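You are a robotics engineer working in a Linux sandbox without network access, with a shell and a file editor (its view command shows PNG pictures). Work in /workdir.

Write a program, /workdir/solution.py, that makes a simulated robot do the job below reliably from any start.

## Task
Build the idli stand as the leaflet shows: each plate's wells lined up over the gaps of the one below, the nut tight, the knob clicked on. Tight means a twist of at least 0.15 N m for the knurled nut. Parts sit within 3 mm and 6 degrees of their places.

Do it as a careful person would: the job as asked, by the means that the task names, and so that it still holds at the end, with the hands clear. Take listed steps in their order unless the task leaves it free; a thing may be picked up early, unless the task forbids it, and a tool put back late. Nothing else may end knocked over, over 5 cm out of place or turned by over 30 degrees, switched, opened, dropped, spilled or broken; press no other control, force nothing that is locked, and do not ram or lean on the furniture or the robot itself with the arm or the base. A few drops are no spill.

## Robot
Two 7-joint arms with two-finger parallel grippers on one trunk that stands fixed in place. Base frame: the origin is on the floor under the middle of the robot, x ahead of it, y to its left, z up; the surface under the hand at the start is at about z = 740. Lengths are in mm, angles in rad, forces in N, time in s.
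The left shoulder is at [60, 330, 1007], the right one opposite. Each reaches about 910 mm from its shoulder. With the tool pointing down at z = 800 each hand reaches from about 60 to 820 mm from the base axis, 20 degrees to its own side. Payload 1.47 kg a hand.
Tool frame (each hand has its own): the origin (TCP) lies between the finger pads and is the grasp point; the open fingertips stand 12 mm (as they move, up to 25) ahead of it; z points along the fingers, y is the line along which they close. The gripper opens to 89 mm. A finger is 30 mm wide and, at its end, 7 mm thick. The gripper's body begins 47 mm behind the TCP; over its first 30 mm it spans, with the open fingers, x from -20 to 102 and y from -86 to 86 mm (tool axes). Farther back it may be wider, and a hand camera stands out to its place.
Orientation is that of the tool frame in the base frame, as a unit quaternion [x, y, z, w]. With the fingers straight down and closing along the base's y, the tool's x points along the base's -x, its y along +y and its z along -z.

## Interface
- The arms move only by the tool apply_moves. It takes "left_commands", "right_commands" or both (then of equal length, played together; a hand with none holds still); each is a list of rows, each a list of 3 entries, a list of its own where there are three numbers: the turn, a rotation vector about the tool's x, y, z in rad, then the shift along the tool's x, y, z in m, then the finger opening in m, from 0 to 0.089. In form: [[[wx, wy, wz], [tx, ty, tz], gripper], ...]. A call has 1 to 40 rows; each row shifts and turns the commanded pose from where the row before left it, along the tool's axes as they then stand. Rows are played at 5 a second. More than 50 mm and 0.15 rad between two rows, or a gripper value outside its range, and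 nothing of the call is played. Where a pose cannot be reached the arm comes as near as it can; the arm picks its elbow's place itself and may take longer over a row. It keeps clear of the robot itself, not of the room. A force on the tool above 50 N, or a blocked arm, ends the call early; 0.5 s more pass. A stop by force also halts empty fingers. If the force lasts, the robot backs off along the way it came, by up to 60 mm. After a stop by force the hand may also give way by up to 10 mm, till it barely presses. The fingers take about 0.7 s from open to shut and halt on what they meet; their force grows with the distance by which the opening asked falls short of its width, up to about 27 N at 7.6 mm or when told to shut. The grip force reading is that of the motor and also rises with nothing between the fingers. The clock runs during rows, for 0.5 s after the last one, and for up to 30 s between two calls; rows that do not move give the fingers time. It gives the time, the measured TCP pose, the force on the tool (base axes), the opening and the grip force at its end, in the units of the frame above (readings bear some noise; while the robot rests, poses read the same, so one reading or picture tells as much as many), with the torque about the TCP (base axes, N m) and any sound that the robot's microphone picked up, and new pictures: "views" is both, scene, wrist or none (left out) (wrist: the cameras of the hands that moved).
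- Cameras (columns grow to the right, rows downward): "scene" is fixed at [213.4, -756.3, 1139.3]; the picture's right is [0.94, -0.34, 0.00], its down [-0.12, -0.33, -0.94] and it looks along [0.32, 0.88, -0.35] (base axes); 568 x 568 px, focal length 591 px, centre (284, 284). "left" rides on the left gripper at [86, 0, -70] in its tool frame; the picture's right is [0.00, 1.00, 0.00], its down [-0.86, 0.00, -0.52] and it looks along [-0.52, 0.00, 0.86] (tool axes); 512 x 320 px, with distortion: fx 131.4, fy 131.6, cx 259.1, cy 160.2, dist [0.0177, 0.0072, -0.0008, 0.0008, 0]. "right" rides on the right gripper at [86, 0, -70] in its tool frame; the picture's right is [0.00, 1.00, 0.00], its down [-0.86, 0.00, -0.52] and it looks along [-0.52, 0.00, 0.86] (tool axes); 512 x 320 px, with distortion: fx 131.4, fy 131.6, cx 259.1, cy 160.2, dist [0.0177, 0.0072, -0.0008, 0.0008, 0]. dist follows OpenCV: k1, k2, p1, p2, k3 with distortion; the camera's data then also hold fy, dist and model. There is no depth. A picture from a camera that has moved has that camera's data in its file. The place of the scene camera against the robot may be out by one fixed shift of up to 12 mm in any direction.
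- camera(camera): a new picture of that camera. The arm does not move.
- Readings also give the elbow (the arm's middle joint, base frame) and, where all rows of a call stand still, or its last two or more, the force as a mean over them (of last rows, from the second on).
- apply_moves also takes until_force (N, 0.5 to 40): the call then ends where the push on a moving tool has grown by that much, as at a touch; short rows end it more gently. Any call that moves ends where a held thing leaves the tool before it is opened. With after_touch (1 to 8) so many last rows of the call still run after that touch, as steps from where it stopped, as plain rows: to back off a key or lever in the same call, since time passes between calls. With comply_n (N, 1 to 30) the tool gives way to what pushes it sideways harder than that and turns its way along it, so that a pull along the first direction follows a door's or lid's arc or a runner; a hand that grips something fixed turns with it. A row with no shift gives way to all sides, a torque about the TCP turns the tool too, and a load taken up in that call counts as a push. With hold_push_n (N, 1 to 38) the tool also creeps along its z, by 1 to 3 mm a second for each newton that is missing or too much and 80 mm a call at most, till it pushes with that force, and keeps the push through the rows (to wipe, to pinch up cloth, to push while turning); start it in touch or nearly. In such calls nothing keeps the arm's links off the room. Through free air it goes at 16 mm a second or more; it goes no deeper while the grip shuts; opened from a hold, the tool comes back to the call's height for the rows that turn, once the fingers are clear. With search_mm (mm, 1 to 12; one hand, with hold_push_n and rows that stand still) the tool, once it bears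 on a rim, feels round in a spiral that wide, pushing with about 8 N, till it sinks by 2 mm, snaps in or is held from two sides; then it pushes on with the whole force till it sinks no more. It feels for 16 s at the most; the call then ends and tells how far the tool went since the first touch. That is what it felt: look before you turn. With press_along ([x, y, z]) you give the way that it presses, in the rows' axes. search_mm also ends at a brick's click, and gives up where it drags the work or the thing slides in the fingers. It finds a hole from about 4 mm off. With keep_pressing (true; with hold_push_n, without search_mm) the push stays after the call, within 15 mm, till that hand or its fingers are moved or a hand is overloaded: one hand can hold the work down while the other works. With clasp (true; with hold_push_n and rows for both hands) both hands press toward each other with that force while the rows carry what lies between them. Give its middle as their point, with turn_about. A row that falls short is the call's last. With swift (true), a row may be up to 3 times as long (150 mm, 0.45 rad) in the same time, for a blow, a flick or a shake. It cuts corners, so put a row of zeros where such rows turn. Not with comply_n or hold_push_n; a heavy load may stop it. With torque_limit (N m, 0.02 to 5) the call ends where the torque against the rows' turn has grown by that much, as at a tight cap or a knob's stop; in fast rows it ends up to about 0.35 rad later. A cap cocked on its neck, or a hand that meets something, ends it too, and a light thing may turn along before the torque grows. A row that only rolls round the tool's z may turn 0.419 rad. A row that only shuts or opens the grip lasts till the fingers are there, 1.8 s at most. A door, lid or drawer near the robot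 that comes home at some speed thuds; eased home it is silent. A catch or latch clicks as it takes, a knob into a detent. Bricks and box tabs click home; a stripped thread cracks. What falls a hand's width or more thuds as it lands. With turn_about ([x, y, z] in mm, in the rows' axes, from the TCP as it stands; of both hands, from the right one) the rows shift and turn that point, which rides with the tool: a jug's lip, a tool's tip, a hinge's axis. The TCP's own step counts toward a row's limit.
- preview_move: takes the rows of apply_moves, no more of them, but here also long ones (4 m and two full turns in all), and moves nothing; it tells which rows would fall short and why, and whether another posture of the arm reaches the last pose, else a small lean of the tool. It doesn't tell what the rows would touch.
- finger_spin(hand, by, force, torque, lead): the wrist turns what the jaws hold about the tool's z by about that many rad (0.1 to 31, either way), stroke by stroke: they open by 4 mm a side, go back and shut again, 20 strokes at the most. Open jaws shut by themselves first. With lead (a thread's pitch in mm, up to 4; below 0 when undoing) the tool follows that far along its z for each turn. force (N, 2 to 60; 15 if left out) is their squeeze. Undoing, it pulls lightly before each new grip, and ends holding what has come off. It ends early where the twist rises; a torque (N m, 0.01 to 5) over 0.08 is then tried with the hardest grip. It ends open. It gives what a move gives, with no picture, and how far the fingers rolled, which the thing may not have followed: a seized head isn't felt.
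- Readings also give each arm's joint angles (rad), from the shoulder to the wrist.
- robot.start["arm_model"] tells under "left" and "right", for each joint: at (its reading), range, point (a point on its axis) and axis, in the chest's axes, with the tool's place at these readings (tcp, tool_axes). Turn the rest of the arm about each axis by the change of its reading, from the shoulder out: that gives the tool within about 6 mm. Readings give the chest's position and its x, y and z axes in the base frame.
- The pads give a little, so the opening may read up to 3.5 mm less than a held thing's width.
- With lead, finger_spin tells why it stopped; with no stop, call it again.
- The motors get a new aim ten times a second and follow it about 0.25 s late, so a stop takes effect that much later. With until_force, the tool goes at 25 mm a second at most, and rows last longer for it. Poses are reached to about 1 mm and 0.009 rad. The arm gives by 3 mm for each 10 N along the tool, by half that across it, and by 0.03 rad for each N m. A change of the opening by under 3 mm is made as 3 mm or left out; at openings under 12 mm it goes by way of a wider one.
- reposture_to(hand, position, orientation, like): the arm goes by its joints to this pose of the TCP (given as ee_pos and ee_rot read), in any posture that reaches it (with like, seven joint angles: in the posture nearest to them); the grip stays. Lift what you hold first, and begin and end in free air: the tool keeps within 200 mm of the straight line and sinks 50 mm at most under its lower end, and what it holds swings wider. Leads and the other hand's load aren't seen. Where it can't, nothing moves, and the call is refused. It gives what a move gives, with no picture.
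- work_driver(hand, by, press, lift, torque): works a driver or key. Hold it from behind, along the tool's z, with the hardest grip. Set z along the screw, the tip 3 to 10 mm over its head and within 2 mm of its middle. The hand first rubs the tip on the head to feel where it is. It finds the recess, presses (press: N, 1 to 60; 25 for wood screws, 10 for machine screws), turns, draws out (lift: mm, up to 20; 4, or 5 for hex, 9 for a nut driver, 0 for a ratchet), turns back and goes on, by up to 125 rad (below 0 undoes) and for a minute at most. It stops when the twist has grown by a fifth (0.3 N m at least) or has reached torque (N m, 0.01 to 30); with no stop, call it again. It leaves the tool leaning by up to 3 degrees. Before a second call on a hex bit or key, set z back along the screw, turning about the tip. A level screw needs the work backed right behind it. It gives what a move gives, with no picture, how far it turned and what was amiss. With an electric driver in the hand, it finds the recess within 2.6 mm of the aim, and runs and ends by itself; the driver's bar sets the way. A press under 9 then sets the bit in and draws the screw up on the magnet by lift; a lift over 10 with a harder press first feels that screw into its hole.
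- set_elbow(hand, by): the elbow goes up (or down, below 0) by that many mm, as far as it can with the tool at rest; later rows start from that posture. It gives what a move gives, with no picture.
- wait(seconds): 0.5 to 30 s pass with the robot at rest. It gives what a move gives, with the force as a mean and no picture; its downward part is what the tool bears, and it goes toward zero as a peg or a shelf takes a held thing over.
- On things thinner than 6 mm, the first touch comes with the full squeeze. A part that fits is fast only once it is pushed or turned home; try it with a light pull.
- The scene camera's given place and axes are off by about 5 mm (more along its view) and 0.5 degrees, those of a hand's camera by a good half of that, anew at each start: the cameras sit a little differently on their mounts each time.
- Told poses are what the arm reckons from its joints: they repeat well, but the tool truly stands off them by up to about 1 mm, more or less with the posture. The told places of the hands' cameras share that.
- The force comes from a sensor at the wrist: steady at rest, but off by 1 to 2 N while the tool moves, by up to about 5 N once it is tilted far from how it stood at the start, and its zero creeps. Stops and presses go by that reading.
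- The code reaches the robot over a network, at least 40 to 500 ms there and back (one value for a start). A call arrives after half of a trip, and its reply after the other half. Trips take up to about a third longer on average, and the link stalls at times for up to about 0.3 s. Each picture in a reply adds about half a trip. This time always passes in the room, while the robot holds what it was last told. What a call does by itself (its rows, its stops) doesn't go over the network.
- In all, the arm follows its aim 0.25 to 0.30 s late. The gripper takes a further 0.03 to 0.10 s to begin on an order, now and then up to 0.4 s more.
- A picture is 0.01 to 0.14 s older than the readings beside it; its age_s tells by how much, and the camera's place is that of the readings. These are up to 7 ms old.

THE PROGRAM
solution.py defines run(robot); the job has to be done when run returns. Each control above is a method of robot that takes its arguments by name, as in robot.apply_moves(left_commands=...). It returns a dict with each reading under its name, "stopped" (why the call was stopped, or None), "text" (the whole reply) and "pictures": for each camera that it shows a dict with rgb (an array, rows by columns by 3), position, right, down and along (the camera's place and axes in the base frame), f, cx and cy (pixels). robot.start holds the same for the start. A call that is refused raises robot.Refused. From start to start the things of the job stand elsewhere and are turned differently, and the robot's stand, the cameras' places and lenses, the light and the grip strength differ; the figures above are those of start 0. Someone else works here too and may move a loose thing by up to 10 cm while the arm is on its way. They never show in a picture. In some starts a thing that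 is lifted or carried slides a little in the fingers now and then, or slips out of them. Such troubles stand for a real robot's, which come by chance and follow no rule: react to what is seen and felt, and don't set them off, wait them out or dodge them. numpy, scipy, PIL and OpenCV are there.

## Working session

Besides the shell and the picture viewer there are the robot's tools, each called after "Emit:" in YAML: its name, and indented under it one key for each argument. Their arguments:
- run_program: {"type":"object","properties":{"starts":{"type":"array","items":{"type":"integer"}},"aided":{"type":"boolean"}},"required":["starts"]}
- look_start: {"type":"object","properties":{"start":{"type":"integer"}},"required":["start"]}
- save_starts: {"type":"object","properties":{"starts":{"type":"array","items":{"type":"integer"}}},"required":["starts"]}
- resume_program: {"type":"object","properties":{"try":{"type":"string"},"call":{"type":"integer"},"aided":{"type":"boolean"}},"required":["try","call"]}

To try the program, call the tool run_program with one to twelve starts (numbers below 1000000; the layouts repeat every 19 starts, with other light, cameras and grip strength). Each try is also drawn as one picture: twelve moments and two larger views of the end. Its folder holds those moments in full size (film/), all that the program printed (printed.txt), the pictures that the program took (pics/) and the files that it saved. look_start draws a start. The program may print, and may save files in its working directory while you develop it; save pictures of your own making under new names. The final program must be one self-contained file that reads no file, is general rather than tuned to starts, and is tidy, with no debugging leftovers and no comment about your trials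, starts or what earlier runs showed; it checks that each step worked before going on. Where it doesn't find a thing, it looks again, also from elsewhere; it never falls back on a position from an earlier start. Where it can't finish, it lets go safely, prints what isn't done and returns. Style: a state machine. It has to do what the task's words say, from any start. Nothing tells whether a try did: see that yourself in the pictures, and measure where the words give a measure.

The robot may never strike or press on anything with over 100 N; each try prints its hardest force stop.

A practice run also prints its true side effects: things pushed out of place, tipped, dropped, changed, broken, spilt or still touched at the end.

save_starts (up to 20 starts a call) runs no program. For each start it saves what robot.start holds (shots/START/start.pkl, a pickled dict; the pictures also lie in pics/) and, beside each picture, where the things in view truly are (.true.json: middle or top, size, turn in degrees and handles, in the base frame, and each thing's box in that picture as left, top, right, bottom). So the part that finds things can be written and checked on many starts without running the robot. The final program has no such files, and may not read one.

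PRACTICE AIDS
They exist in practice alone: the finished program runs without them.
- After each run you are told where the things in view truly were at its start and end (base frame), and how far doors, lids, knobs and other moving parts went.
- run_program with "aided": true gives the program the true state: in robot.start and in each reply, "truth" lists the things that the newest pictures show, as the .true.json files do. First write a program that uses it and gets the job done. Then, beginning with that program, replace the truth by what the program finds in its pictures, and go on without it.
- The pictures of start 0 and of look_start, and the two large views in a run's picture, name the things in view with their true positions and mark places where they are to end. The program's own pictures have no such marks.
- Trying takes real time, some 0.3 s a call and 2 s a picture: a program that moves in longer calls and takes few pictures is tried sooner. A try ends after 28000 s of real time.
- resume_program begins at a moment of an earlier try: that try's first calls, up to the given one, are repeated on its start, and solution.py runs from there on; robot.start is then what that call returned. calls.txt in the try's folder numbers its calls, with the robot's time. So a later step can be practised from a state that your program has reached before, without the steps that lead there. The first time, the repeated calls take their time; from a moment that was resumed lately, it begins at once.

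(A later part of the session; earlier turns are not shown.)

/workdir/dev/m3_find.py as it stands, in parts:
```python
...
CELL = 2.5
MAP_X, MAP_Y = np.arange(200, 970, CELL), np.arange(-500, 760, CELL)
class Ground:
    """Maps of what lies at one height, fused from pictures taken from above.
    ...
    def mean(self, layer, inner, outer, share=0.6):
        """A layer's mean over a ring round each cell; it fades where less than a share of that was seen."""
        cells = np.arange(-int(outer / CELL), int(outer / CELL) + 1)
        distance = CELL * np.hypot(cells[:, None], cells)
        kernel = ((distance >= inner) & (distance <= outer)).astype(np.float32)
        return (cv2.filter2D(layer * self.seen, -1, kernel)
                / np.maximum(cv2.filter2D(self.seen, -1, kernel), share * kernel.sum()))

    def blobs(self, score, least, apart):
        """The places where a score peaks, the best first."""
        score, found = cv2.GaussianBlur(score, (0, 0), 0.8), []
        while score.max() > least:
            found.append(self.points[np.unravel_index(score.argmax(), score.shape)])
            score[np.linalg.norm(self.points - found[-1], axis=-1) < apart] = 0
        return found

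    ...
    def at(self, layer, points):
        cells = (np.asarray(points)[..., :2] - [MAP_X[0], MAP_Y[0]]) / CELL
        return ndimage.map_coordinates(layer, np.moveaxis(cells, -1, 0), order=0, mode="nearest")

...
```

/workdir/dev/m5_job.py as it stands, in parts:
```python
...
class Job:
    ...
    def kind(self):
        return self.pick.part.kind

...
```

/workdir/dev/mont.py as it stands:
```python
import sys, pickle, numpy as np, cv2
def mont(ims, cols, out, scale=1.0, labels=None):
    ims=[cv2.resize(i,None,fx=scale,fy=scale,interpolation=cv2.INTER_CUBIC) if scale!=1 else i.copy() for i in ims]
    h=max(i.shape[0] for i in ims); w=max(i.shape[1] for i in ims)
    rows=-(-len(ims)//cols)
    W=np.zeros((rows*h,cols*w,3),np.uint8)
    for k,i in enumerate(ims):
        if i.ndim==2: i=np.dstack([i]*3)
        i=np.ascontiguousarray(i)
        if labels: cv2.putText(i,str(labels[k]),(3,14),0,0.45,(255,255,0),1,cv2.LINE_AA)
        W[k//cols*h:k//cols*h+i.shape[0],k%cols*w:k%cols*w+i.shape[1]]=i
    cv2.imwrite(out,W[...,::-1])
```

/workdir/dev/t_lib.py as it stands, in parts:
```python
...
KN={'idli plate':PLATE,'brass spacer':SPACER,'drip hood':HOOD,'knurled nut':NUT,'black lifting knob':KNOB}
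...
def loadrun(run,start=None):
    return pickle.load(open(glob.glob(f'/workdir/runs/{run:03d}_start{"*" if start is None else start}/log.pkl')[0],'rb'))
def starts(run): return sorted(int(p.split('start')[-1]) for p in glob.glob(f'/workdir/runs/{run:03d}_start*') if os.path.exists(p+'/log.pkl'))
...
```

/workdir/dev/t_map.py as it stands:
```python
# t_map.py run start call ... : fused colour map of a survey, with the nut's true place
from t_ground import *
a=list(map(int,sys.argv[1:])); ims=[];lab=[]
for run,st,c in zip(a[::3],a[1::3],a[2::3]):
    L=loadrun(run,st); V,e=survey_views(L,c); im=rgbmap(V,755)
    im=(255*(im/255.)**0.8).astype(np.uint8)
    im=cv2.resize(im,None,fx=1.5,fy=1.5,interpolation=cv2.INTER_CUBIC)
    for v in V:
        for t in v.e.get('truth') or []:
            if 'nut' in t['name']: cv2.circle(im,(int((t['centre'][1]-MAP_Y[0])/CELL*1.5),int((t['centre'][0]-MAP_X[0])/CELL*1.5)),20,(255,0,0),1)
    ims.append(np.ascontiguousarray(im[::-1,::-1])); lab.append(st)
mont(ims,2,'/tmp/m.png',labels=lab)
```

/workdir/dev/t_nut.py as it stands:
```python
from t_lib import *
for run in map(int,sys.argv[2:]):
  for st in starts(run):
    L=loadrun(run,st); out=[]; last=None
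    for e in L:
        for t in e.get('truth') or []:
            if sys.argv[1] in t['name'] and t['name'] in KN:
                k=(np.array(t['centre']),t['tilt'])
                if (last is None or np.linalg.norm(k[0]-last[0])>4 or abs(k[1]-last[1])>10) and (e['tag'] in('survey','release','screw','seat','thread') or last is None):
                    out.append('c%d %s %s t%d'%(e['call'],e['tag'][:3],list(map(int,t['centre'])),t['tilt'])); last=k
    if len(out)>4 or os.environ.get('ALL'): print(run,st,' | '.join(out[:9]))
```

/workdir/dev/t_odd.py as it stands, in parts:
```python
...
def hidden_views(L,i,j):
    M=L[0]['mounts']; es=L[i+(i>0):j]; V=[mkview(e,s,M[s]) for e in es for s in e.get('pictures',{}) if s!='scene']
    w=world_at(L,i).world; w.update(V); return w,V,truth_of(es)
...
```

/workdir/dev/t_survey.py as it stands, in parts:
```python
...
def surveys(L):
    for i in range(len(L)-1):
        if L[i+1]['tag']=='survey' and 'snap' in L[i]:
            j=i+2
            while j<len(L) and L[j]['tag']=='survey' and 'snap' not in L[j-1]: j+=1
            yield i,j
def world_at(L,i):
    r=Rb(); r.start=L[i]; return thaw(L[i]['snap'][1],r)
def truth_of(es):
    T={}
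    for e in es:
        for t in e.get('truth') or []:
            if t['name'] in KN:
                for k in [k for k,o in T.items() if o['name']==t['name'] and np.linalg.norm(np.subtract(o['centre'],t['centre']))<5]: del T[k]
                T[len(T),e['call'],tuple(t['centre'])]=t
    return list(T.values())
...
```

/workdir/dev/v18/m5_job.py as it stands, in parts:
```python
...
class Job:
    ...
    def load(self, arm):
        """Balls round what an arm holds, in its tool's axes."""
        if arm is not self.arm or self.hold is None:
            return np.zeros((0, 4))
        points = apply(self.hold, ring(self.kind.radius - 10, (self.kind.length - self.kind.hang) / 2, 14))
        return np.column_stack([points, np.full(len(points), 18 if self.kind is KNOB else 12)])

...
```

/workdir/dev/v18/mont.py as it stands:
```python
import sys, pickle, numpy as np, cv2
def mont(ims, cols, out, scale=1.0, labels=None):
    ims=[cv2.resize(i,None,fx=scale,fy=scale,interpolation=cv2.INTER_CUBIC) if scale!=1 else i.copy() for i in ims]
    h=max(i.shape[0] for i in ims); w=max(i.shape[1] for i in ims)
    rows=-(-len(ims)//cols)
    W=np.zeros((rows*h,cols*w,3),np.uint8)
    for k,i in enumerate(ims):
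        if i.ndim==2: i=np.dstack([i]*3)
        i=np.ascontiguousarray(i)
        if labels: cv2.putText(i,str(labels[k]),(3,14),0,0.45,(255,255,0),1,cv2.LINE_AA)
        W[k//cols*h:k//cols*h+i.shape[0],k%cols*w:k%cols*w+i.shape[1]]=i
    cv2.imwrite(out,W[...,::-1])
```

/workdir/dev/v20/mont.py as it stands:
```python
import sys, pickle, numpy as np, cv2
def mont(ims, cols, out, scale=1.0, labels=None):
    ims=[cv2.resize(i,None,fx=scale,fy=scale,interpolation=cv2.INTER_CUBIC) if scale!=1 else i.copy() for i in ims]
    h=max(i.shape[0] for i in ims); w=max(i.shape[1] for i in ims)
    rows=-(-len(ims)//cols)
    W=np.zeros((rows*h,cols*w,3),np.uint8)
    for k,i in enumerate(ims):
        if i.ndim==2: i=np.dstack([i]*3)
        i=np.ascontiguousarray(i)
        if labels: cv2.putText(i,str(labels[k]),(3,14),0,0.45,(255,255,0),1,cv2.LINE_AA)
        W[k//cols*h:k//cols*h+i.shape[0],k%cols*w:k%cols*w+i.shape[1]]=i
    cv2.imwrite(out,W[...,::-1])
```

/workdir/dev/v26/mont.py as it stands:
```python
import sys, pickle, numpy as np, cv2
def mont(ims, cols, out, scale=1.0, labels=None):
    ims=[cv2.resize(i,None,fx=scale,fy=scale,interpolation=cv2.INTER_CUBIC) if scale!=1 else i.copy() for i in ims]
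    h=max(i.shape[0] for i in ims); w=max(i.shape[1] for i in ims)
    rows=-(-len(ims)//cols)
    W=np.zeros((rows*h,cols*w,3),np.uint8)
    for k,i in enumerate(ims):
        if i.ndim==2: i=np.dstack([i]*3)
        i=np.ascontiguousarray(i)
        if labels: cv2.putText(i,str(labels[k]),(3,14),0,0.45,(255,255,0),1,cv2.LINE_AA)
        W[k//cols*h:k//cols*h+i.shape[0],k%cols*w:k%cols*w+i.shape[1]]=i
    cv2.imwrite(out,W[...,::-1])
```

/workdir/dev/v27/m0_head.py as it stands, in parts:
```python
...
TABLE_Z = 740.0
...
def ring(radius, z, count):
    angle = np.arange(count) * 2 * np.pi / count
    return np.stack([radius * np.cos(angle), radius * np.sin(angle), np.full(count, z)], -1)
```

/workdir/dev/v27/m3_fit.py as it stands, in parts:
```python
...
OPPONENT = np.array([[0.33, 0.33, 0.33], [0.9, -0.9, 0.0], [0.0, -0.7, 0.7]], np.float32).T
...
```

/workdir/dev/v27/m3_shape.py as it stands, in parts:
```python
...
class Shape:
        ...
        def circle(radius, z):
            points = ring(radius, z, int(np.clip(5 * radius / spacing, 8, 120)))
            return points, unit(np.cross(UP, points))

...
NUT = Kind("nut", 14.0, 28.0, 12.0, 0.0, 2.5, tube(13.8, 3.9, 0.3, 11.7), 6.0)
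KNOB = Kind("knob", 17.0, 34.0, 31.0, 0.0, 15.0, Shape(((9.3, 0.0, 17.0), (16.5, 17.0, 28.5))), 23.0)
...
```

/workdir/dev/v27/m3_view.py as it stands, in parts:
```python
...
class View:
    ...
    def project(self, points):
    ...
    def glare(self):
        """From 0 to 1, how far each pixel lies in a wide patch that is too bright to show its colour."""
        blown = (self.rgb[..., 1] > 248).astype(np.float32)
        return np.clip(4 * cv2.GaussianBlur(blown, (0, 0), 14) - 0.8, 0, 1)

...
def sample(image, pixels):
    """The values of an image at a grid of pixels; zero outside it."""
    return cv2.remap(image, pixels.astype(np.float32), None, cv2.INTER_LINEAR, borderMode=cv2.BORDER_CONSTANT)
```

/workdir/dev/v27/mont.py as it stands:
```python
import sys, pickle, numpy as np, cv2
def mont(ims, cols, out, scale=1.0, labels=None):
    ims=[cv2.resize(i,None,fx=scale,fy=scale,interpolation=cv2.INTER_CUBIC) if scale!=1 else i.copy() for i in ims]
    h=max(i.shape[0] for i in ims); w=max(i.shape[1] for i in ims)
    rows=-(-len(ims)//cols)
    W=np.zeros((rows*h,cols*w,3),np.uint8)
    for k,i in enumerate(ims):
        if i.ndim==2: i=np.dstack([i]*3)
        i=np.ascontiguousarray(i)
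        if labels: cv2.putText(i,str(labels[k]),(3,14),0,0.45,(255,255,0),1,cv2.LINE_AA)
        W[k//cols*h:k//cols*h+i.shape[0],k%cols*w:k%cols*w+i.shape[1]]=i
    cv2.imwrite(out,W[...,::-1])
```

View /tmp/m.png

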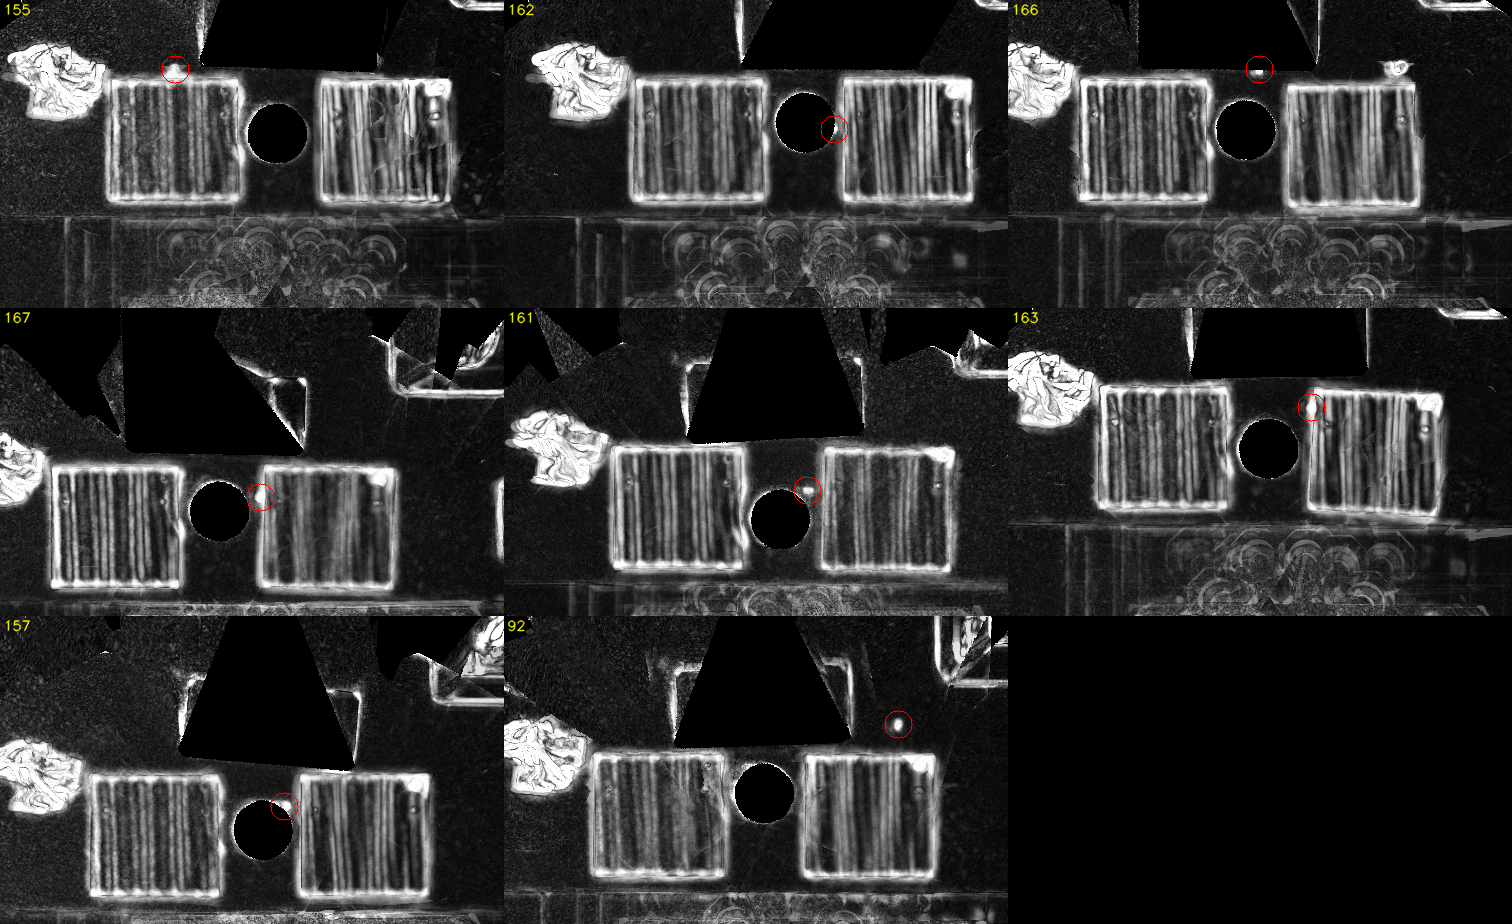

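```bash
cd /workdir/dev; export OMP_NUM_THREADS=1; cat > t_odd2.py <<'E'
from t_odd import *
import os
C='/tmp/oddcases.pkl'
if not os.path.exists(C):
    out=[]
    for run,st in [(31,155),(31,162),(31,166),(31,167),(31,161),(31,163),(31,157),(20,92),(31,156),(31,168),(31,170),(31,154)]:
        L=loadrun(run,st); n=0; last=None
        for i,j in surveys(L):
            if len(world_at(L,i).world.stack)!=11: continue
            M=L[0]['mounts']; es=L[i+(i>0):j]; T=truth_of(es); t=[t for t in T if 'nut' in t['name']]
            if not t: continue
            key=tuple(np.round(np.array(t[0]['centre'])/20))
            n=n+1 if key==last else 0; last=key
            if n<3: out.append((run,st,i,j))
    pickle.dump(out,open(C,'wb'))
CASES=pickle.load(open(C,'rb'))
def cases(first=False):
    cur=None; seen=set()
    for run,st,i,j in CASES:
        if cur!=(run,st): cur=(run,st); L=loadrun(run,st)
        if first and st in seen: continue
        seen.add(st)
        w,V,T=hidden_views(L,i,j); yield st,i,w,V,[t for t in T if 'nut' in t['name']][0],T
def speck(V,g,p=4,s=2.5):
    tot=0;W=1e-6
    for v in V:
        px=v.project(g.points); seen=sample(cv2.erode(v.open,np.ones((5,5))),px)>.99; im=np.log(sample(v.rgb,px)+12)@OPPONENT
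        gx,gy=np.gradient(im,axis=(0,1)); sm=lambda a:cv2.GaussianBlur(a.sum(2)*seen,(0,0),s)
        a,b,c=sm(gx*gx),sm(gx*gy),sm(gy*gy); lo=(a+c)/2-np.hypot((a-c)/2,b)
        w=seen*0.002**sample(v.glare(),px)*(300/np.linalg.norm(g.points-v.eye,axis=-1))**p
        tot=tot+w*np.sqrt(np.maximum(lo,0)); W=W+w
    return (tot/W).astype(np.float32)
if __name__=='__main__':
  ims=[];lab=[]
  for st,i,w,V,t,T in cases(True):
    if len(ims)>=12: break
    g=w.ground; o=speck(V,g)
    for im in (np.dstack([g.steel,g.steel,g.dark]),np.dstack([o/0.05]*3).clip(0,1)):
        im=(im*255).astype(np.uint8); cv2.circle(im,(int((t['centre'][1]-MAP_Y[0])/CELL),int((t['centre'][0]-MAP_X[0])/CELL)),14,(255,0,0),1)
        ims.append(np.ascontiguousarray(im[::-1,::-1][20:250,60:-40])); lab.append(st)
  mont(ims,4,'/tmp/m.png',labels=lab)
E
time python3 t_odd2.py
```

```text
real	0m15.799s
user	0m15.664s
sys	0m0.876s
```

View /tmp/m.png

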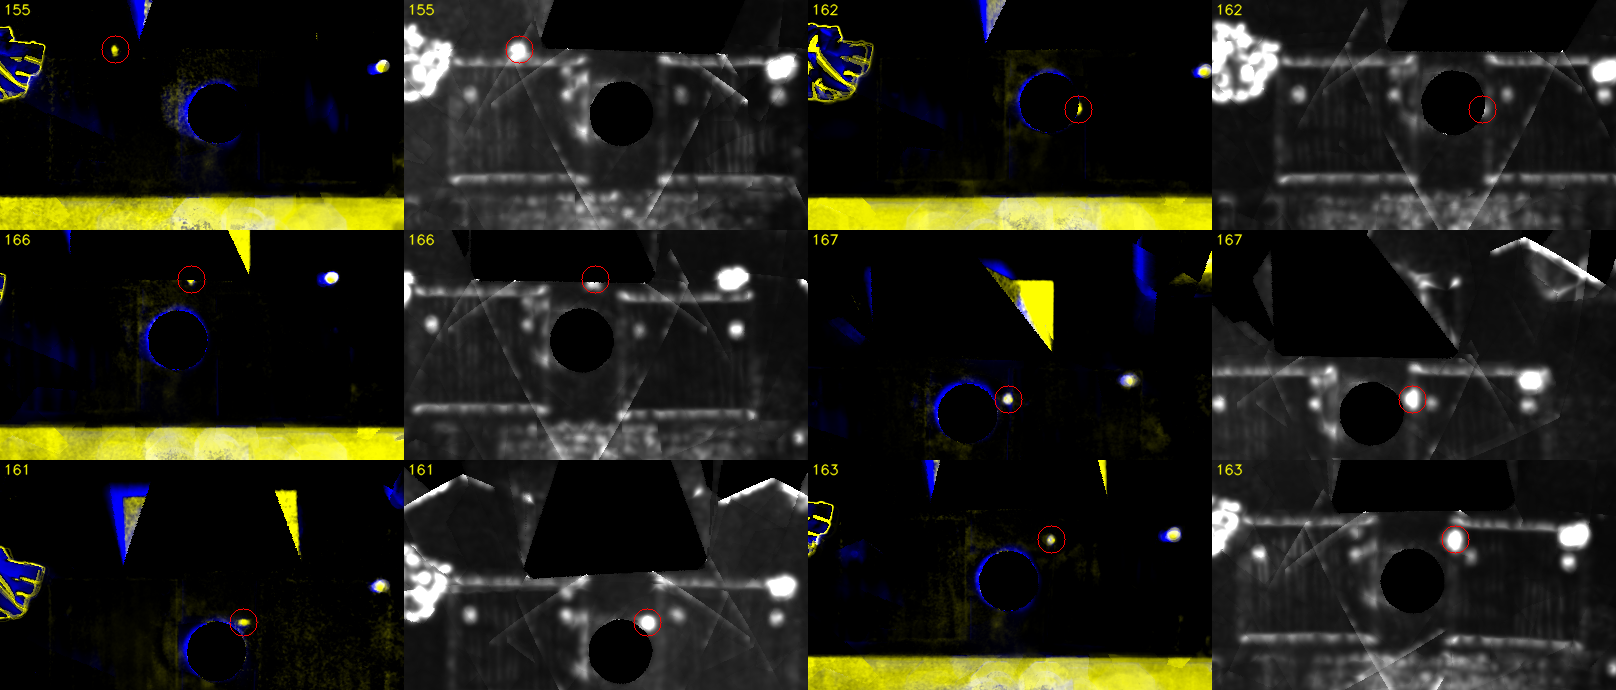

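```bash
cd /workdir/dev; export OMP_NUM_THREADS=1; cat > t_odd3.py <<'E'
# collects ground layers of many surveys, for tuning the small steel parts
from t_odd import *
out=[]
def keep(run,st,i,w,T):
    g=w.ground; d=dict(run=run,st=st,i=i,n=len(w.stack),T=[t for t in T if KN[t['name']] in(NUT,KNOB) and np.linalg.norm(np.array(t['centre'][:2])-w.stand[:2,3])>6],
      parts=[(p.kind.name,p.middle,p.kind.radius) for p in w.parts if p.kind not in(NUT,KNOB)],stand=w.stand,front=w.front_x,leaflet=w.leaflet)
    for k in('steel','dark','cloth','seen'): d[k]=(getattr(g,k)*255).astype(np.uint8)
    d['floor']=g.floor>TABLE_Z; d['sight']=[s.astype(np.float16) for s in g.sight]
    out.append(d)
for run in map(int,sys.argv[2:]):
  for st in starts(run):
    L=loadrun(run,st); cnt={}
    for i,j in surveys(L):
        try: n=len(world_at(L,i).world.stack)
        except Exception as e: break
        cnt[n]=cnt.get(n,0)+1
        if n>12 or cnt[n]>(4 if n>=11 else 1): continue
        w,V,T=hidden_views(L,i,j)
        if w.stand is not None and len(V)>4: keep(run,st,i,w,T)
pickle.dump(out,open(sys.argv[1],'wb')); print(len(out))
E
(time python3 t_odd3.py /tmp/g1.pkl 31 27 ) 2>&1 | tail -5 & (time python3 t_odd3.py /tmp/g2.pkl 28 26 25 20) 2>&1 | tail -5; wait
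```

```text
94

real	6m3.768s
user	5m56.142s
sys	0m4.454s
TypeError: 'bool' object is not subscriptable

real	8m0.128s
user	7m50.429s
sys	0m7.480s
```

```bash
cd /workdir/dev; export OMP_NUM_THREADS=1; (python3 t_odd3.py /tmp/g2.pkl 28 26 > /tmp/g2.log 2>&1 &) ; cat > t_odd4.py <<'E'
from t_lib import *
D=[d for f in ('/tmp/g1.pkl','/tmp/g2.pkl') if os.path.exists(f) for d in pickle.load(open(f,'rb'))]
P=np.stack(np.meshgrid(MAP_X,MAP_Y,[757.],indexing='ij'),-1)[:,:,0]
def ground(d):
    g=Ground.__new__(Ground); g.points=P
    for k in('steel','dark','cloth','seen'): setattr(g,k,d[k].astype(np.float32)/255)
    g.floor=TABLE_Z+9.*d['floor']; g.sight=[s.astype(np.float32) for s in d['sight']]; return g
if __name__=='__main__':
  rows={'nut':[],'knob':[],'false':[]}
  for d in D:
    g=ground(d); steel=g.steel.copy()
    for n,m,r in d['parts']: steel[np.linalg.norm((P-m)[...,:2],axis=-1)<r+4]=0
    crowded=g.mean(np.maximum(steel,2*g.cloth),23,31,0.3)
    score=g.mean(steel,0,8,0.6)-2.5*crowded-0.3*(1-g.mean(g.seen,23,31,1))
    B=g.blobs(score,0.1,32); hit=set()
    for b in B:
        t=[t for t in d['T'] if np.linalg.norm(b[:2]-t['centre'][:2])<22]
        k=KN[t[0]['name']].name if t else 'false'; hit.add(k)
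        rows[k].append((d['st'],d['i'],d['n'],t[0]['tilt'] if t else 0,*b[:2],g.at(score,[b])[0],g.at(g.mean(steel,0,18),[b])[0],g.at(g.mean(g.dark,0,18),[b])[0],g.at(g.dark,b+ring(7,0,12)).mean(),g.at(g.mean(g.seen,23,31,1),[b])[0],b[0]-d['front']))
    for t in d['T']:
        if KN[t['name']].name not in hit: print('MISS',d['st'],d['i'],t['name'],t['centre'],t['tilt'])
  for k,r in rows.items():
    r=np.array(r); print(k,len(r)); print(np.percentile(r[:,6:],[0,3,10,50,90,97,100],axis=0))
  r=np.array(rows['nut']); print(r[np.argsort(r[:,6])[:14]]); print(r[np.argsort(-r[:,8])[:5]])
  r=np.array(rows['knob']); print(r[np.argsort(r[:,8])[:6]])
  r=np.array(rows['false']); print(r[np.argsort(-r[:,6])[:25]])
E
python3 t_odd4.py
```

```text
MISS 154 567 knurled nut [609.0, 167.0, 880.0] 17
MISS 154 625 knurled nut [609.0, 167.0, 880.0] 17
MISS 157 596 black lifting knob [-175.0, 314.0, 17.0] 96
MISS 157 645 black lifting knob [-175.0, 314.0, 17.0] 96
MISS 157 695 black lifting knob [-175.0, 314.0, 17.0] 96
MISS 157 750 black lifting knob [-175.0, 314.0, 17.0] 96
MISS 144 0 black lifting knob [728.0, -293.0, 764.0] 0
MISS 144 464 black lifting knob [728.0, -293.0, 764.0] 0
MISS 144 828 black lifting knob [728.0, -293.0, 764.0] 0
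MISS 144 879 black lifting knob [728.0, -293.0, 764.0] 0
nut 73
[[  0.48   0.22   0.     0.     0.5   -3.76]
 [  0.53   0.24   0.     0.     0.53 130.36]
 [  0.72   0.33   0.01   0.     0.61 150.87]
 [  0.94   0.53   0.03   0.04   1.   239.6 ]
 [  0.98   0.74   0.11   0.16   1.   349.16]
 [  0.99   0.77   0.44   0.66   1.   353.07]
 [  1.     0.87   0.47   0.69   1.   396.18]]
knob 86
[[  0.6    0.35   0.25   0.09   0.61 172.5 ]
 [  0.63   0.52   0.32   0.12   0.81 195.2 ]
 [  0.79   0.6    0.4    0.23   1.   204.3 ]
 [  0.89   0.7    0.56   0.49   1.   242.33]
 [  0.98   0.77   0.76   0.72   1.   309.6 ]
 [  0.99   0.79   0.81   0.91   1.   438.13]
 [  0.99   0.85   0.87   0.98   1.   487.5 ]]
false 367
[[   0.1     0.04   -0.      0.      0.11 -113.24]
 [   0.11    0.06   -0.      0.      0.39  -71.26]
 [   0.12    0.08   -0.      0.      0.53  -24.82]
 [   0.17    0.18    0.      0.      1.    176.76]
 [   0.31    0.59    0.37    0.31    1.    491.  ]
 [   0.42    0.72    0.68    0.49    1.    618.74]
 [   0.85    0.88    0.88    0.72    1.    742.5 ]]
[[ 166.    503.     11.     90.    790.    130.      0.48    0.22    0.1     0.19    0.53  299.6 ]
 [ 166.    447.     11.     90.    790.    130.      0.51    0.24    0.11    0.17    0.53  299.6 ]
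 [ 166.    393.     11.     90.    792.5   130.      0.53    0.24    0.11    0.12    0.51  302.1 ]
 [ 166.    343.     11.     90.    792.5   130.      0.55    0.24    0.11    0.21    0.5   302.1 ]
 [ 162.    468.     11.    101.    647.5   -70.      0.67    0.33    0.01    0.01    0.59  147.33]
 [ 162.      0.      0.      0.    840.   -340.      0.7     0.33    0.01    0.01    1.    340.25]
 [ 162.    575.     11.    101.    647.5   -70.      0.7     0.34    0.04    0.02    0.59  147.33]
 [ 162.    518.     11.    101.    647.5   -70.      0.71    0.36    0.01    0.01    0.59  147.33]
 [ 161.    437.     11.     90.    512.5     0.      0.74    0.38    0.17    0.12    0.93  127.61]
 [ 143.      0.      0.      0.    840.   -342.5     0.76    0.37    0.01    0.      1.    340.3 ]
 [ 163.    381.     11.     38.    720.      0.      0.76    0.33    0.2     0.41    1.    191.23]
 [ 162.    412.     11.    101.    645.    -67.5     0.76    0.36    0.03    0.01    0.57  144.83]
 [ 155.    569.     11.     90.    792.5   322.5     0.76    0.29    0.04    0.04    1.    251.24]
 [ 156.      0.      0.      0.    802.5  -167.5     0.77    0.38    0.03    0.02    1.    317.86]]
[[167.   440.    11.   156.   495.   107.5    0.87   0.49   0.47   0.66   1.   217.49]
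 [167.   643.    11.   156.   495.   107.5    0.82   0.48   0.46   0.69   1.   217.49]
 [167.   542.    11.   156.   495.   107.5    0.85   0.49   0.45   0.66   1.   217.49]
 [167.   489.    11.   156.   495.   110.     0.88   0.5    0.44   0.66   1.   217.49]
 [163.   381.    11.    38.   720.     0.     0.76   0.33   0.2    0.41   1.   191.23]]
[[ 155.    348.     10.      0.    752.5  -347.5     0.99    0.73    0.25    0.09    1.    211.24]
 [ 150.      0.      0.      0.    547.5  -282.5     0.87    0.73    0.3     0.23    1.    233.68]
 [ 156.    485.     11.      0.    682.5  -280.      0.89    0.53    0.3     0.18    1.    197.86]
 [ 155.    506.     11.      0.    750.   -345.      0.96    0.75    0.33    0.12    1.    208.74]
 [ 155.    698.     11.      0.    752.5  -342.5     0.98    0.59    0.35    0.18    1.    211.24]
 [ 157.    459.     11.      0.    547.5  -285.      0.85    0.71    0.37    0.29    1.    207.13]]
[[ 144.      0.      0.      0.    740.   -312.5     0.85    0.73    0.47    0.24    1.    211.28]
 [ 155.      0.      0.      0.    767.5  -362.5     0.77    0.44    0.      0.      1.    226.24]
 [ 144.    828.     12.      0.    745.   -312.5     0.75    0.69    0.72    0.6     1.    216.76]
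 [ 144.    464.     10.      0.    740.   -315.      0.67    0.86    0.36    0.14    0.81  211.76]
 [ 144.    879.     12.      0.    740.   -312.5     0.66    0.82    0.37    0.14    0.89  211.76]
 [ 144.    879.     12.      0.    645.    -45.      0.58    0.27    0.      0.      1.    116.76]
 [ 144.    720.     12.      0.    672.5     7.5     0.54    0.31    0.      0.      1.    144.26]
 [ 145.      0.      0.      0.    845.   -150.      0.51    0.46    0.      0.      0.11  498.9 ]
 [ 144.    720.     12.      0.    642.5   -45.      0.49    0.26    0.      0.      1.    114.26]
 [ 170.    623.     11.      0.    960.    690.      0.43    0.26    0.32    0.72    0.84  618.46]
 [ 168.    513.     11.      0.    942.5  -437.5     0.42    0.47    0.      0.      0.29  595.97]
 [ 166.    393.     11.      0.    950.   -475.      0.42    0.33    0.46    0.66    0.52  459.6 ]
 [ 167.    489.     11.      0.    777.5   422.5     0.41    0.28    0.5     0.14    0.53  499.99]
 [ 155.      0.      0.      0.    822.5  -185.      0.41    0.48    0.      0.      0.51  281.24]
 [ 144.    720.     12.      0.    797.5   -30.      0.4     0.32    0.      0.      0.52  269.26]
 [ 155.      0.      0.      0.    885.    240.      0.4     0.36    0.69    0.34    0.54  343.74]
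 [ 162.    518.     11.      0.    940.   -262.5     0.39    0.71   -0.      0.      0.39  439.83]
 [ 156.    691.     12.      0.    895.    315.      0.39    0.42    0.2     0.02    0.61  695.  ]
 [ 157.    596.     12.      0.    792.5   275.      0.38    0.51    0.14    0.      0.71  592.5 ]
 [ 143.    606.     12.      0.    940.   -262.5     0.37    0.71   -0.      0.      0.4   440.31]
 [ 157.    459.     11.      0.    795.    275.      0.36    0.5     0.25    0.05    0.79  454.63]
 [ 157.    645.     12.      0.    832.5  -377.5     0.36    0.49    0.03    0.04    1.    632.5 ]
 [ 156.    550.     11.      0.    942.5   687.5     0.35    0.3     0.34    0.38    0.46  457.86]
 [ 168.      0.      0.      0.    812.5   320.      0.35    0.55    0.14    0.      0.76  465.97]
 [ 143.    435.     11.      0.    940.   -267.5     0.35    0.37   -0.      0.      0.39  440.31]]
```

```bash
cd /workdir/dev; export OMP_NUM_THREADS=1; awk '/c33[0-9] |c34[0-9] /{f=1} /c420|c42[0-9] /{f=0} f' ../runs/031_start153/trace.txt | cut -c1-170 | head -50; echo; awk '/c625 /{f=1} /c790|c7[6-9][0-9] /{f=0} f' ../runs/031_start155/trace.txt | cut -c1-170 | head -50; ALL=1 python3 t_nut.py knob 31 | cut -c1-250
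```

```text
[6 t739 c332 cpu0] thread [483.2  52.3 915.8] 
     feel True [483.   52.3 893.1] dF [ 0.3 -1.1 -0.1]
     held [0.  0.  0.1] 0.3 deg [69.]
     feel False [482.4  53.  888.1] dF [ 0.  -0.3 -0.4]
     feel False [482.5  53.3 844.9] dF [-0.2  0.   0.4]
     feel True [483.   53.5 837.7] dF [ 0.3 -0.3  1.4]
     held [ 0.   0.  -0.2] 0.2 deg [64.]
[6 t765 c342 cpu1] seat [483.   53.5 837.5] 
     stand [483.4  55. ] yaw -60.1 79
[7 t769 c344 cpu0] release 
[7 t769 c344 cpu1] choose spacer right [ 552.4 -342.2  755.5] cost 0.43 STAGE
     part [ 553.9 -341.8  747.6] tilt 0 [68. 55.]
     part [ 553.9 -341.8  747.6] tilt 0 [68. 55. 50.]
[7 t791 c354 cpu3] approach 
     feel True [ 554.9 -341.4  802.2] dF [-0.2 -0.1  1.4]
[7 t796 c356 cpu0] grasp open 34.0
[7 t796 c356 cpu1] choose spacer right [ 553.9 -341.8  754.1] cost 1.22 STAGE
     part [ 553.  -342.1  747.3] tilt 0 [63. 59.]
     part [ 552.8 -342.3  746.9] tilt 0 [63. 60. 52.]
[7 t810 c362 cpu3] approach 
     feel True [ 553.4 -341.8  801.4] dF [-0.2  0.1 -0.1]
[7 t815 c364 cpu0] grasp open 34.0
[7 t815 c364 cpu1] choose spacer right [ 552.8 -342.3  753.4] cost 1.99 STAGE
     part [ 553.3 -341.9  746.9] tilt 0 [76. 67.]
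     part [ 553.5 -342.2  747.2] tilt 0 [75. 67. 66.]
[7 t828 c370 cpu2] approach 
     feel True [ 553.3 -342.1  800. ] dF [-0.1 -0.2 -0.1]
[7 t833 c372 cpu0] grasp open 34.0
[7 t833 c372 cpu1] choose spacer right [ 553.5 -342.2  753.7] cost 2.67 STAGE
     part [ 553.3 -341.8  747.3] tilt 0 [75. 69.]
     part [ 553.2 -342.   746.8] tilt 0 [76. 69. 68.]
[7 t846 c378 cpu0] approach 
     held [0.  0.  0.4] 0.0 deg [75.]
[7 t856 c383 cpu0] grasp open 19.6
     feel True [ 376.1 -124.5  747.4] dF [0.2 0.3 0.1]
[7 t867 c387 cpu0] set_down 
[7 t867 c387 cpu2] choose spacer right [ 376.1 -124.4  753.9] cost 0.65 
     part [ 376.  -122.7  747.5] tilt 2 [84. 81.]
     part [ 376.  -122.9  747.7] tilt 1 [84. 81. 81.]
[7 t882 c393 cpu0] approach 
     held [0.  0.  0.8] 0.0 deg [68.]
[7 t891 c398 cpu0] grasp open 19.6
     held [ 0.   0.  -0.4] 0.0 deg [74.]
     held [-0.   0.   0.4] 0.0 deg [67.]
     stand [482.9  55.4] yaw -60.5 61
[7 t899 c401 cpu0] carry 
     feel True [483.   56.5 922. ] dF [-0.3  0.1 -0.1]
     feel True [483.   55.4 918.8] dF [-0.9  0.9 -0.3]
[7 t919 c411 cpu0] thread [483.   55.4 918.8] 
     feel False [482.9  55.4 887.3] dF [0.  1.6 0.8]

[11 t1364 c625 cpu3] survey [633.2  64.8] n(618,85) k(748,-341) n(799,325)
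[11 t1364 c625 cpu2] choose nut left [617.5  85.  881.7] cost 4.07 STAGE
     part [622.7  57.2 866.4] tilt 81 [32. 61.]
[11 t1386 c635 cpu1] approach 
[11 t1386 c635 cpu9] choose nut left [798.9 325.4 746. ] cost 0.64 
     part [796.9 326.5 753.1] tilt 91 [69. 66.]
[11 t1410 c642 cpu1] approach 
[11 t1410 c642 cpu9] choose nut left [797.2 320.5 753. ] cost 0.58 STAGE
     part [796.6 327.3 753.2] tilt 90 [62. 68.]
     part [796.8 327.5 752.7] tilt 90 [62. 68. 70.]
[11 t1444 c652 cpu4] approach 
[11 t1457 c658 cpu0] grasp open 11.9
     feel True [ 542.4 -123.   748. ] dF [0.2 0.4 1. ]
[11 t1472 c662 cpu0] set_down 
[11 t1472 c662 cpu9] choose nut left [ 542.4 -123.   754. ] cost 0.72 
     part [ 543.  -131.   761.9] tilt 90 [76. 65.]
[11 t1492 c667 cpu1] approach 
[11 t1492 c667 cpu8] choose nut right [ 539.9 -125.8  762. ] cost 1.15 
     part [ 543.7 -124.   746.6] tilt 24 [62. 59.]
[11 t1524 c677 cpu1] approach 
[11 t1524 c677 cpu8] choose nut right [ 541.2 -123.7  752. ] cost 0.71 
     part [ 541.8 -129.8  760.9] tilt 90 [56. 67.]
[11 t1546 c683 cpu2] approach 
[11 t1546 c683 cpu9] choose nut right [ 538.7 -124.7  760.9] cost 1.14 
     part [ 535.3 -115.1  746.2] tilt 67 [62. 60.]
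[11 t1568 c689 cpu1] approach 
[11 t1568 c689 cpu7] choose nut right [ 538.7 -119.5  748.5] cost 1.87 
     part [ 541.6 -123.4  741.5] tilt 87 [55. 52.]
[11 t1596 c698 cpu1] approach 
!! choose: no nut is in sight and in reach
[11 t1596 c698 cpu0] recover 
     stand [633.4  65.7] yaw 0.0 70
     stand [633.4  64.4] yaw 0.0 68
[11 t1691 c742 cpu2] survey [633.4  65.7] k(751,-340) n(538,-128)
[11 t1691 c742 cpu1] choose nut right [ 537.5 -127.6  755. ] cost 0.66 
     part [ 535.6 -118.3  760.4] tilt 91 [61. 67.]
[11 t1706 c748 cpu2] approach 
[11 t1706 c748 cpu1] choose nut right [ 538.5 -123.5  760.3] cost 1.19 
     part [ 536.7 -120.9  758. ] tilt 96 [52. 53.]
[11 t1721 c754 cpu1] approach 
[11 t1721 c754 cpu1] choose nut right [ 539.5 -126.1  757.4] cost 1.85 
     part [ 539.1 -122.3  750. ] tilt 83 [64. 63.]
[11 t1735 c759 cpu1] approach 
!! choose: no nut is in sight and in reach
[11 t1735 c759 cpu0] recover 
     stand [633.5  65.6] yaw 0.0 71
     stand [633.   64.4] yaw 0.0 67
[11 t1846 c815 cpu3] survey [633.5  65.6] s(697,-340) k(751,-342) n(540,-125)
[11 t1846 c815 cpu2] choose nut right [ 540. -125.  755.] cost 0.65 
     part [ 541.2 -128.8  760.5] tilt 88 [56. 69.]
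31 153 c0 sta [579, -333, 764] t0 | c416 rel [588, -328, 764] t66
31 154 c0 sta [718, -178, 764] t0
31 155 c0 sta [745, -335, 764] t0
31 156 c0 sta [675, -267, 764] t0 | c696 sur [690, 157, 755] t65 | c794 rel [572, 115, 928] t0
31 157 c0 sta [545, -280, 764] t0 | c607 sur [-175, 314, 17] t96
31 161 c0 sta [600, -335, 764] t0
31 162 c0 sta [737, -373, 764] t0
31 163 c0 sta [728, -293, 764] t0 | c540 sur [724, -432, 755] t65 | c614 rel [616, 107, 928] t0
31 166 c0 sta [798, -215, 755] t0
31 167 c0 sta [541, -191, 764] t0
31 168 c0 sta [595, -280, 764] t0 | c726 sur [649, -70, 755] t180 | c881 sur [372, -59, 764] t180 | c963 sur [394, -69, 764] t180 | c1039 sur [438, -149, 764] t65 | c1148 rel [525, 114, 928] t0
31 170 c0 sta [595, -380, 764] t0 | c762 sur [631, 285, 758] t100 | c864 rel [489, 6, 928] t0
```

```bash
cd /workdir/dev; cat t_small.py; cat /tmp/g2.log; grep -m1 survey ../runs/031_start153/trace.txt | cut -c1-260; ls ../runs | sed 's/_start.*//' | uniq -c | tr '\n' ' '
```

```text
# refits all first close looks at small parts of some runs and compares with the truth
from t_lib import *
bad=0;n=0;t0=time.time()
for run in map(int,sys.argv[1:]):
  for st in starts(run):
    L=loadrun(run,st); M=L[0]['mounts']; prev=None
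    for i,e in enumerate(L):
      for f in e.get('fits',[]):
        if f[0]!='part' or e['extra']['kind'] in('plate','hood') or tilt_of(f[1])>0 or not L[i-1].get('pictures') or L[i-2].get('pictures') and L[i-2]['tag']=='approach': continue
        kind={k.name:k for k in STEPS}[e['extra']['kind']]; V=[mkview(x,list(x['pictures'])[0],M[list(x['pictures'])[0]]) for x in L[i-1:i+1]]
        ts=[t for x in L[i-1:i+1] for t in x.get('truth') or [] if KN.get(t['name']) is kind]
        if not ts: continue
        t=min(ts,key=lambda t:np.linalg.norm(t['centre']-f[1][:3,3]))
        P,sh=measure_part(Part(kind,f[1]),V); d=Part(kind,P).middle-t['centre']; tl=tilt_of(P)/DEG; tt=min(t['tilt'],180-t['tilt']); n+=1
        if np.linalg.norm(d+[0,0,1])>2.5 or abs(min(tl,180-tl)-tt)>6 or sh.mean()<.55 or tt>30: print(run,st,e['call'],kind.name,'guess',(Part(kind,f[1]).middle-t['centre']).round(),'err',d.round(1),'tilt %.0f/%d'%(tl,t['tilt']),(100*sh).round())
print(n,'fits %.1fs each'%((time.time()-t0)/n))
0
[0 t29 c16 cpu6] survey [483.4  53.6] h(529,-210) p(394,411) p(395,239) p(375,-124) p(376,-297) p(549,325) s(597,200) s(500,457) s(537,200) s(517,-85) s(517,-335) n(578,-85) k(579,-336)
      1 002       1 003       1 004       1 005       1 007       1 008       1 009       1 010       1 011       1 012       1 013       1 014      12 015       3 016       2 017      12 018       1 019      12 020      12 021       1 022       1 023       1 024      12 025       1 026      12 027       1 028       1 029       1 030      12 031 
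```

```bash
cd /workdir/dev; grep survey ../runs/031_start153/trace.txt | cut -c1-260; export OMP_NUM_THREADS=1; python3 t_map.py 31 153 230 31 153 175
```

```text
[0 t29 c16 cpu6] survey [483.4  53.6] h(529,-210) p(394,411) p(395,239) p(375,-124) p(376,-297) p(549,325) s(597,200) s(500,457) s(537,200) s(517,-85) s(517,-335) n(578,-85) k(579,-336)
[5 t496 c217 cpu4] survey [483.5  54.1] h(529,-209) p(394,411) p(376,-297) s(500,457) s(517,-335) s(574,81) n(578,-85) k(577,-334)
[5 t617 c283 cpu5] survey [483.8  53.7] h(529,-209) p(376,-297) p(394,411) s(500,457) s(552,-342) s(574,82) n(578,-85) k(579,-341)
[9 t1207 c544 cpu3] survey [483.6  53.2] h(529,-209) s(370,227) n(578,-85) k(585,-326)
```

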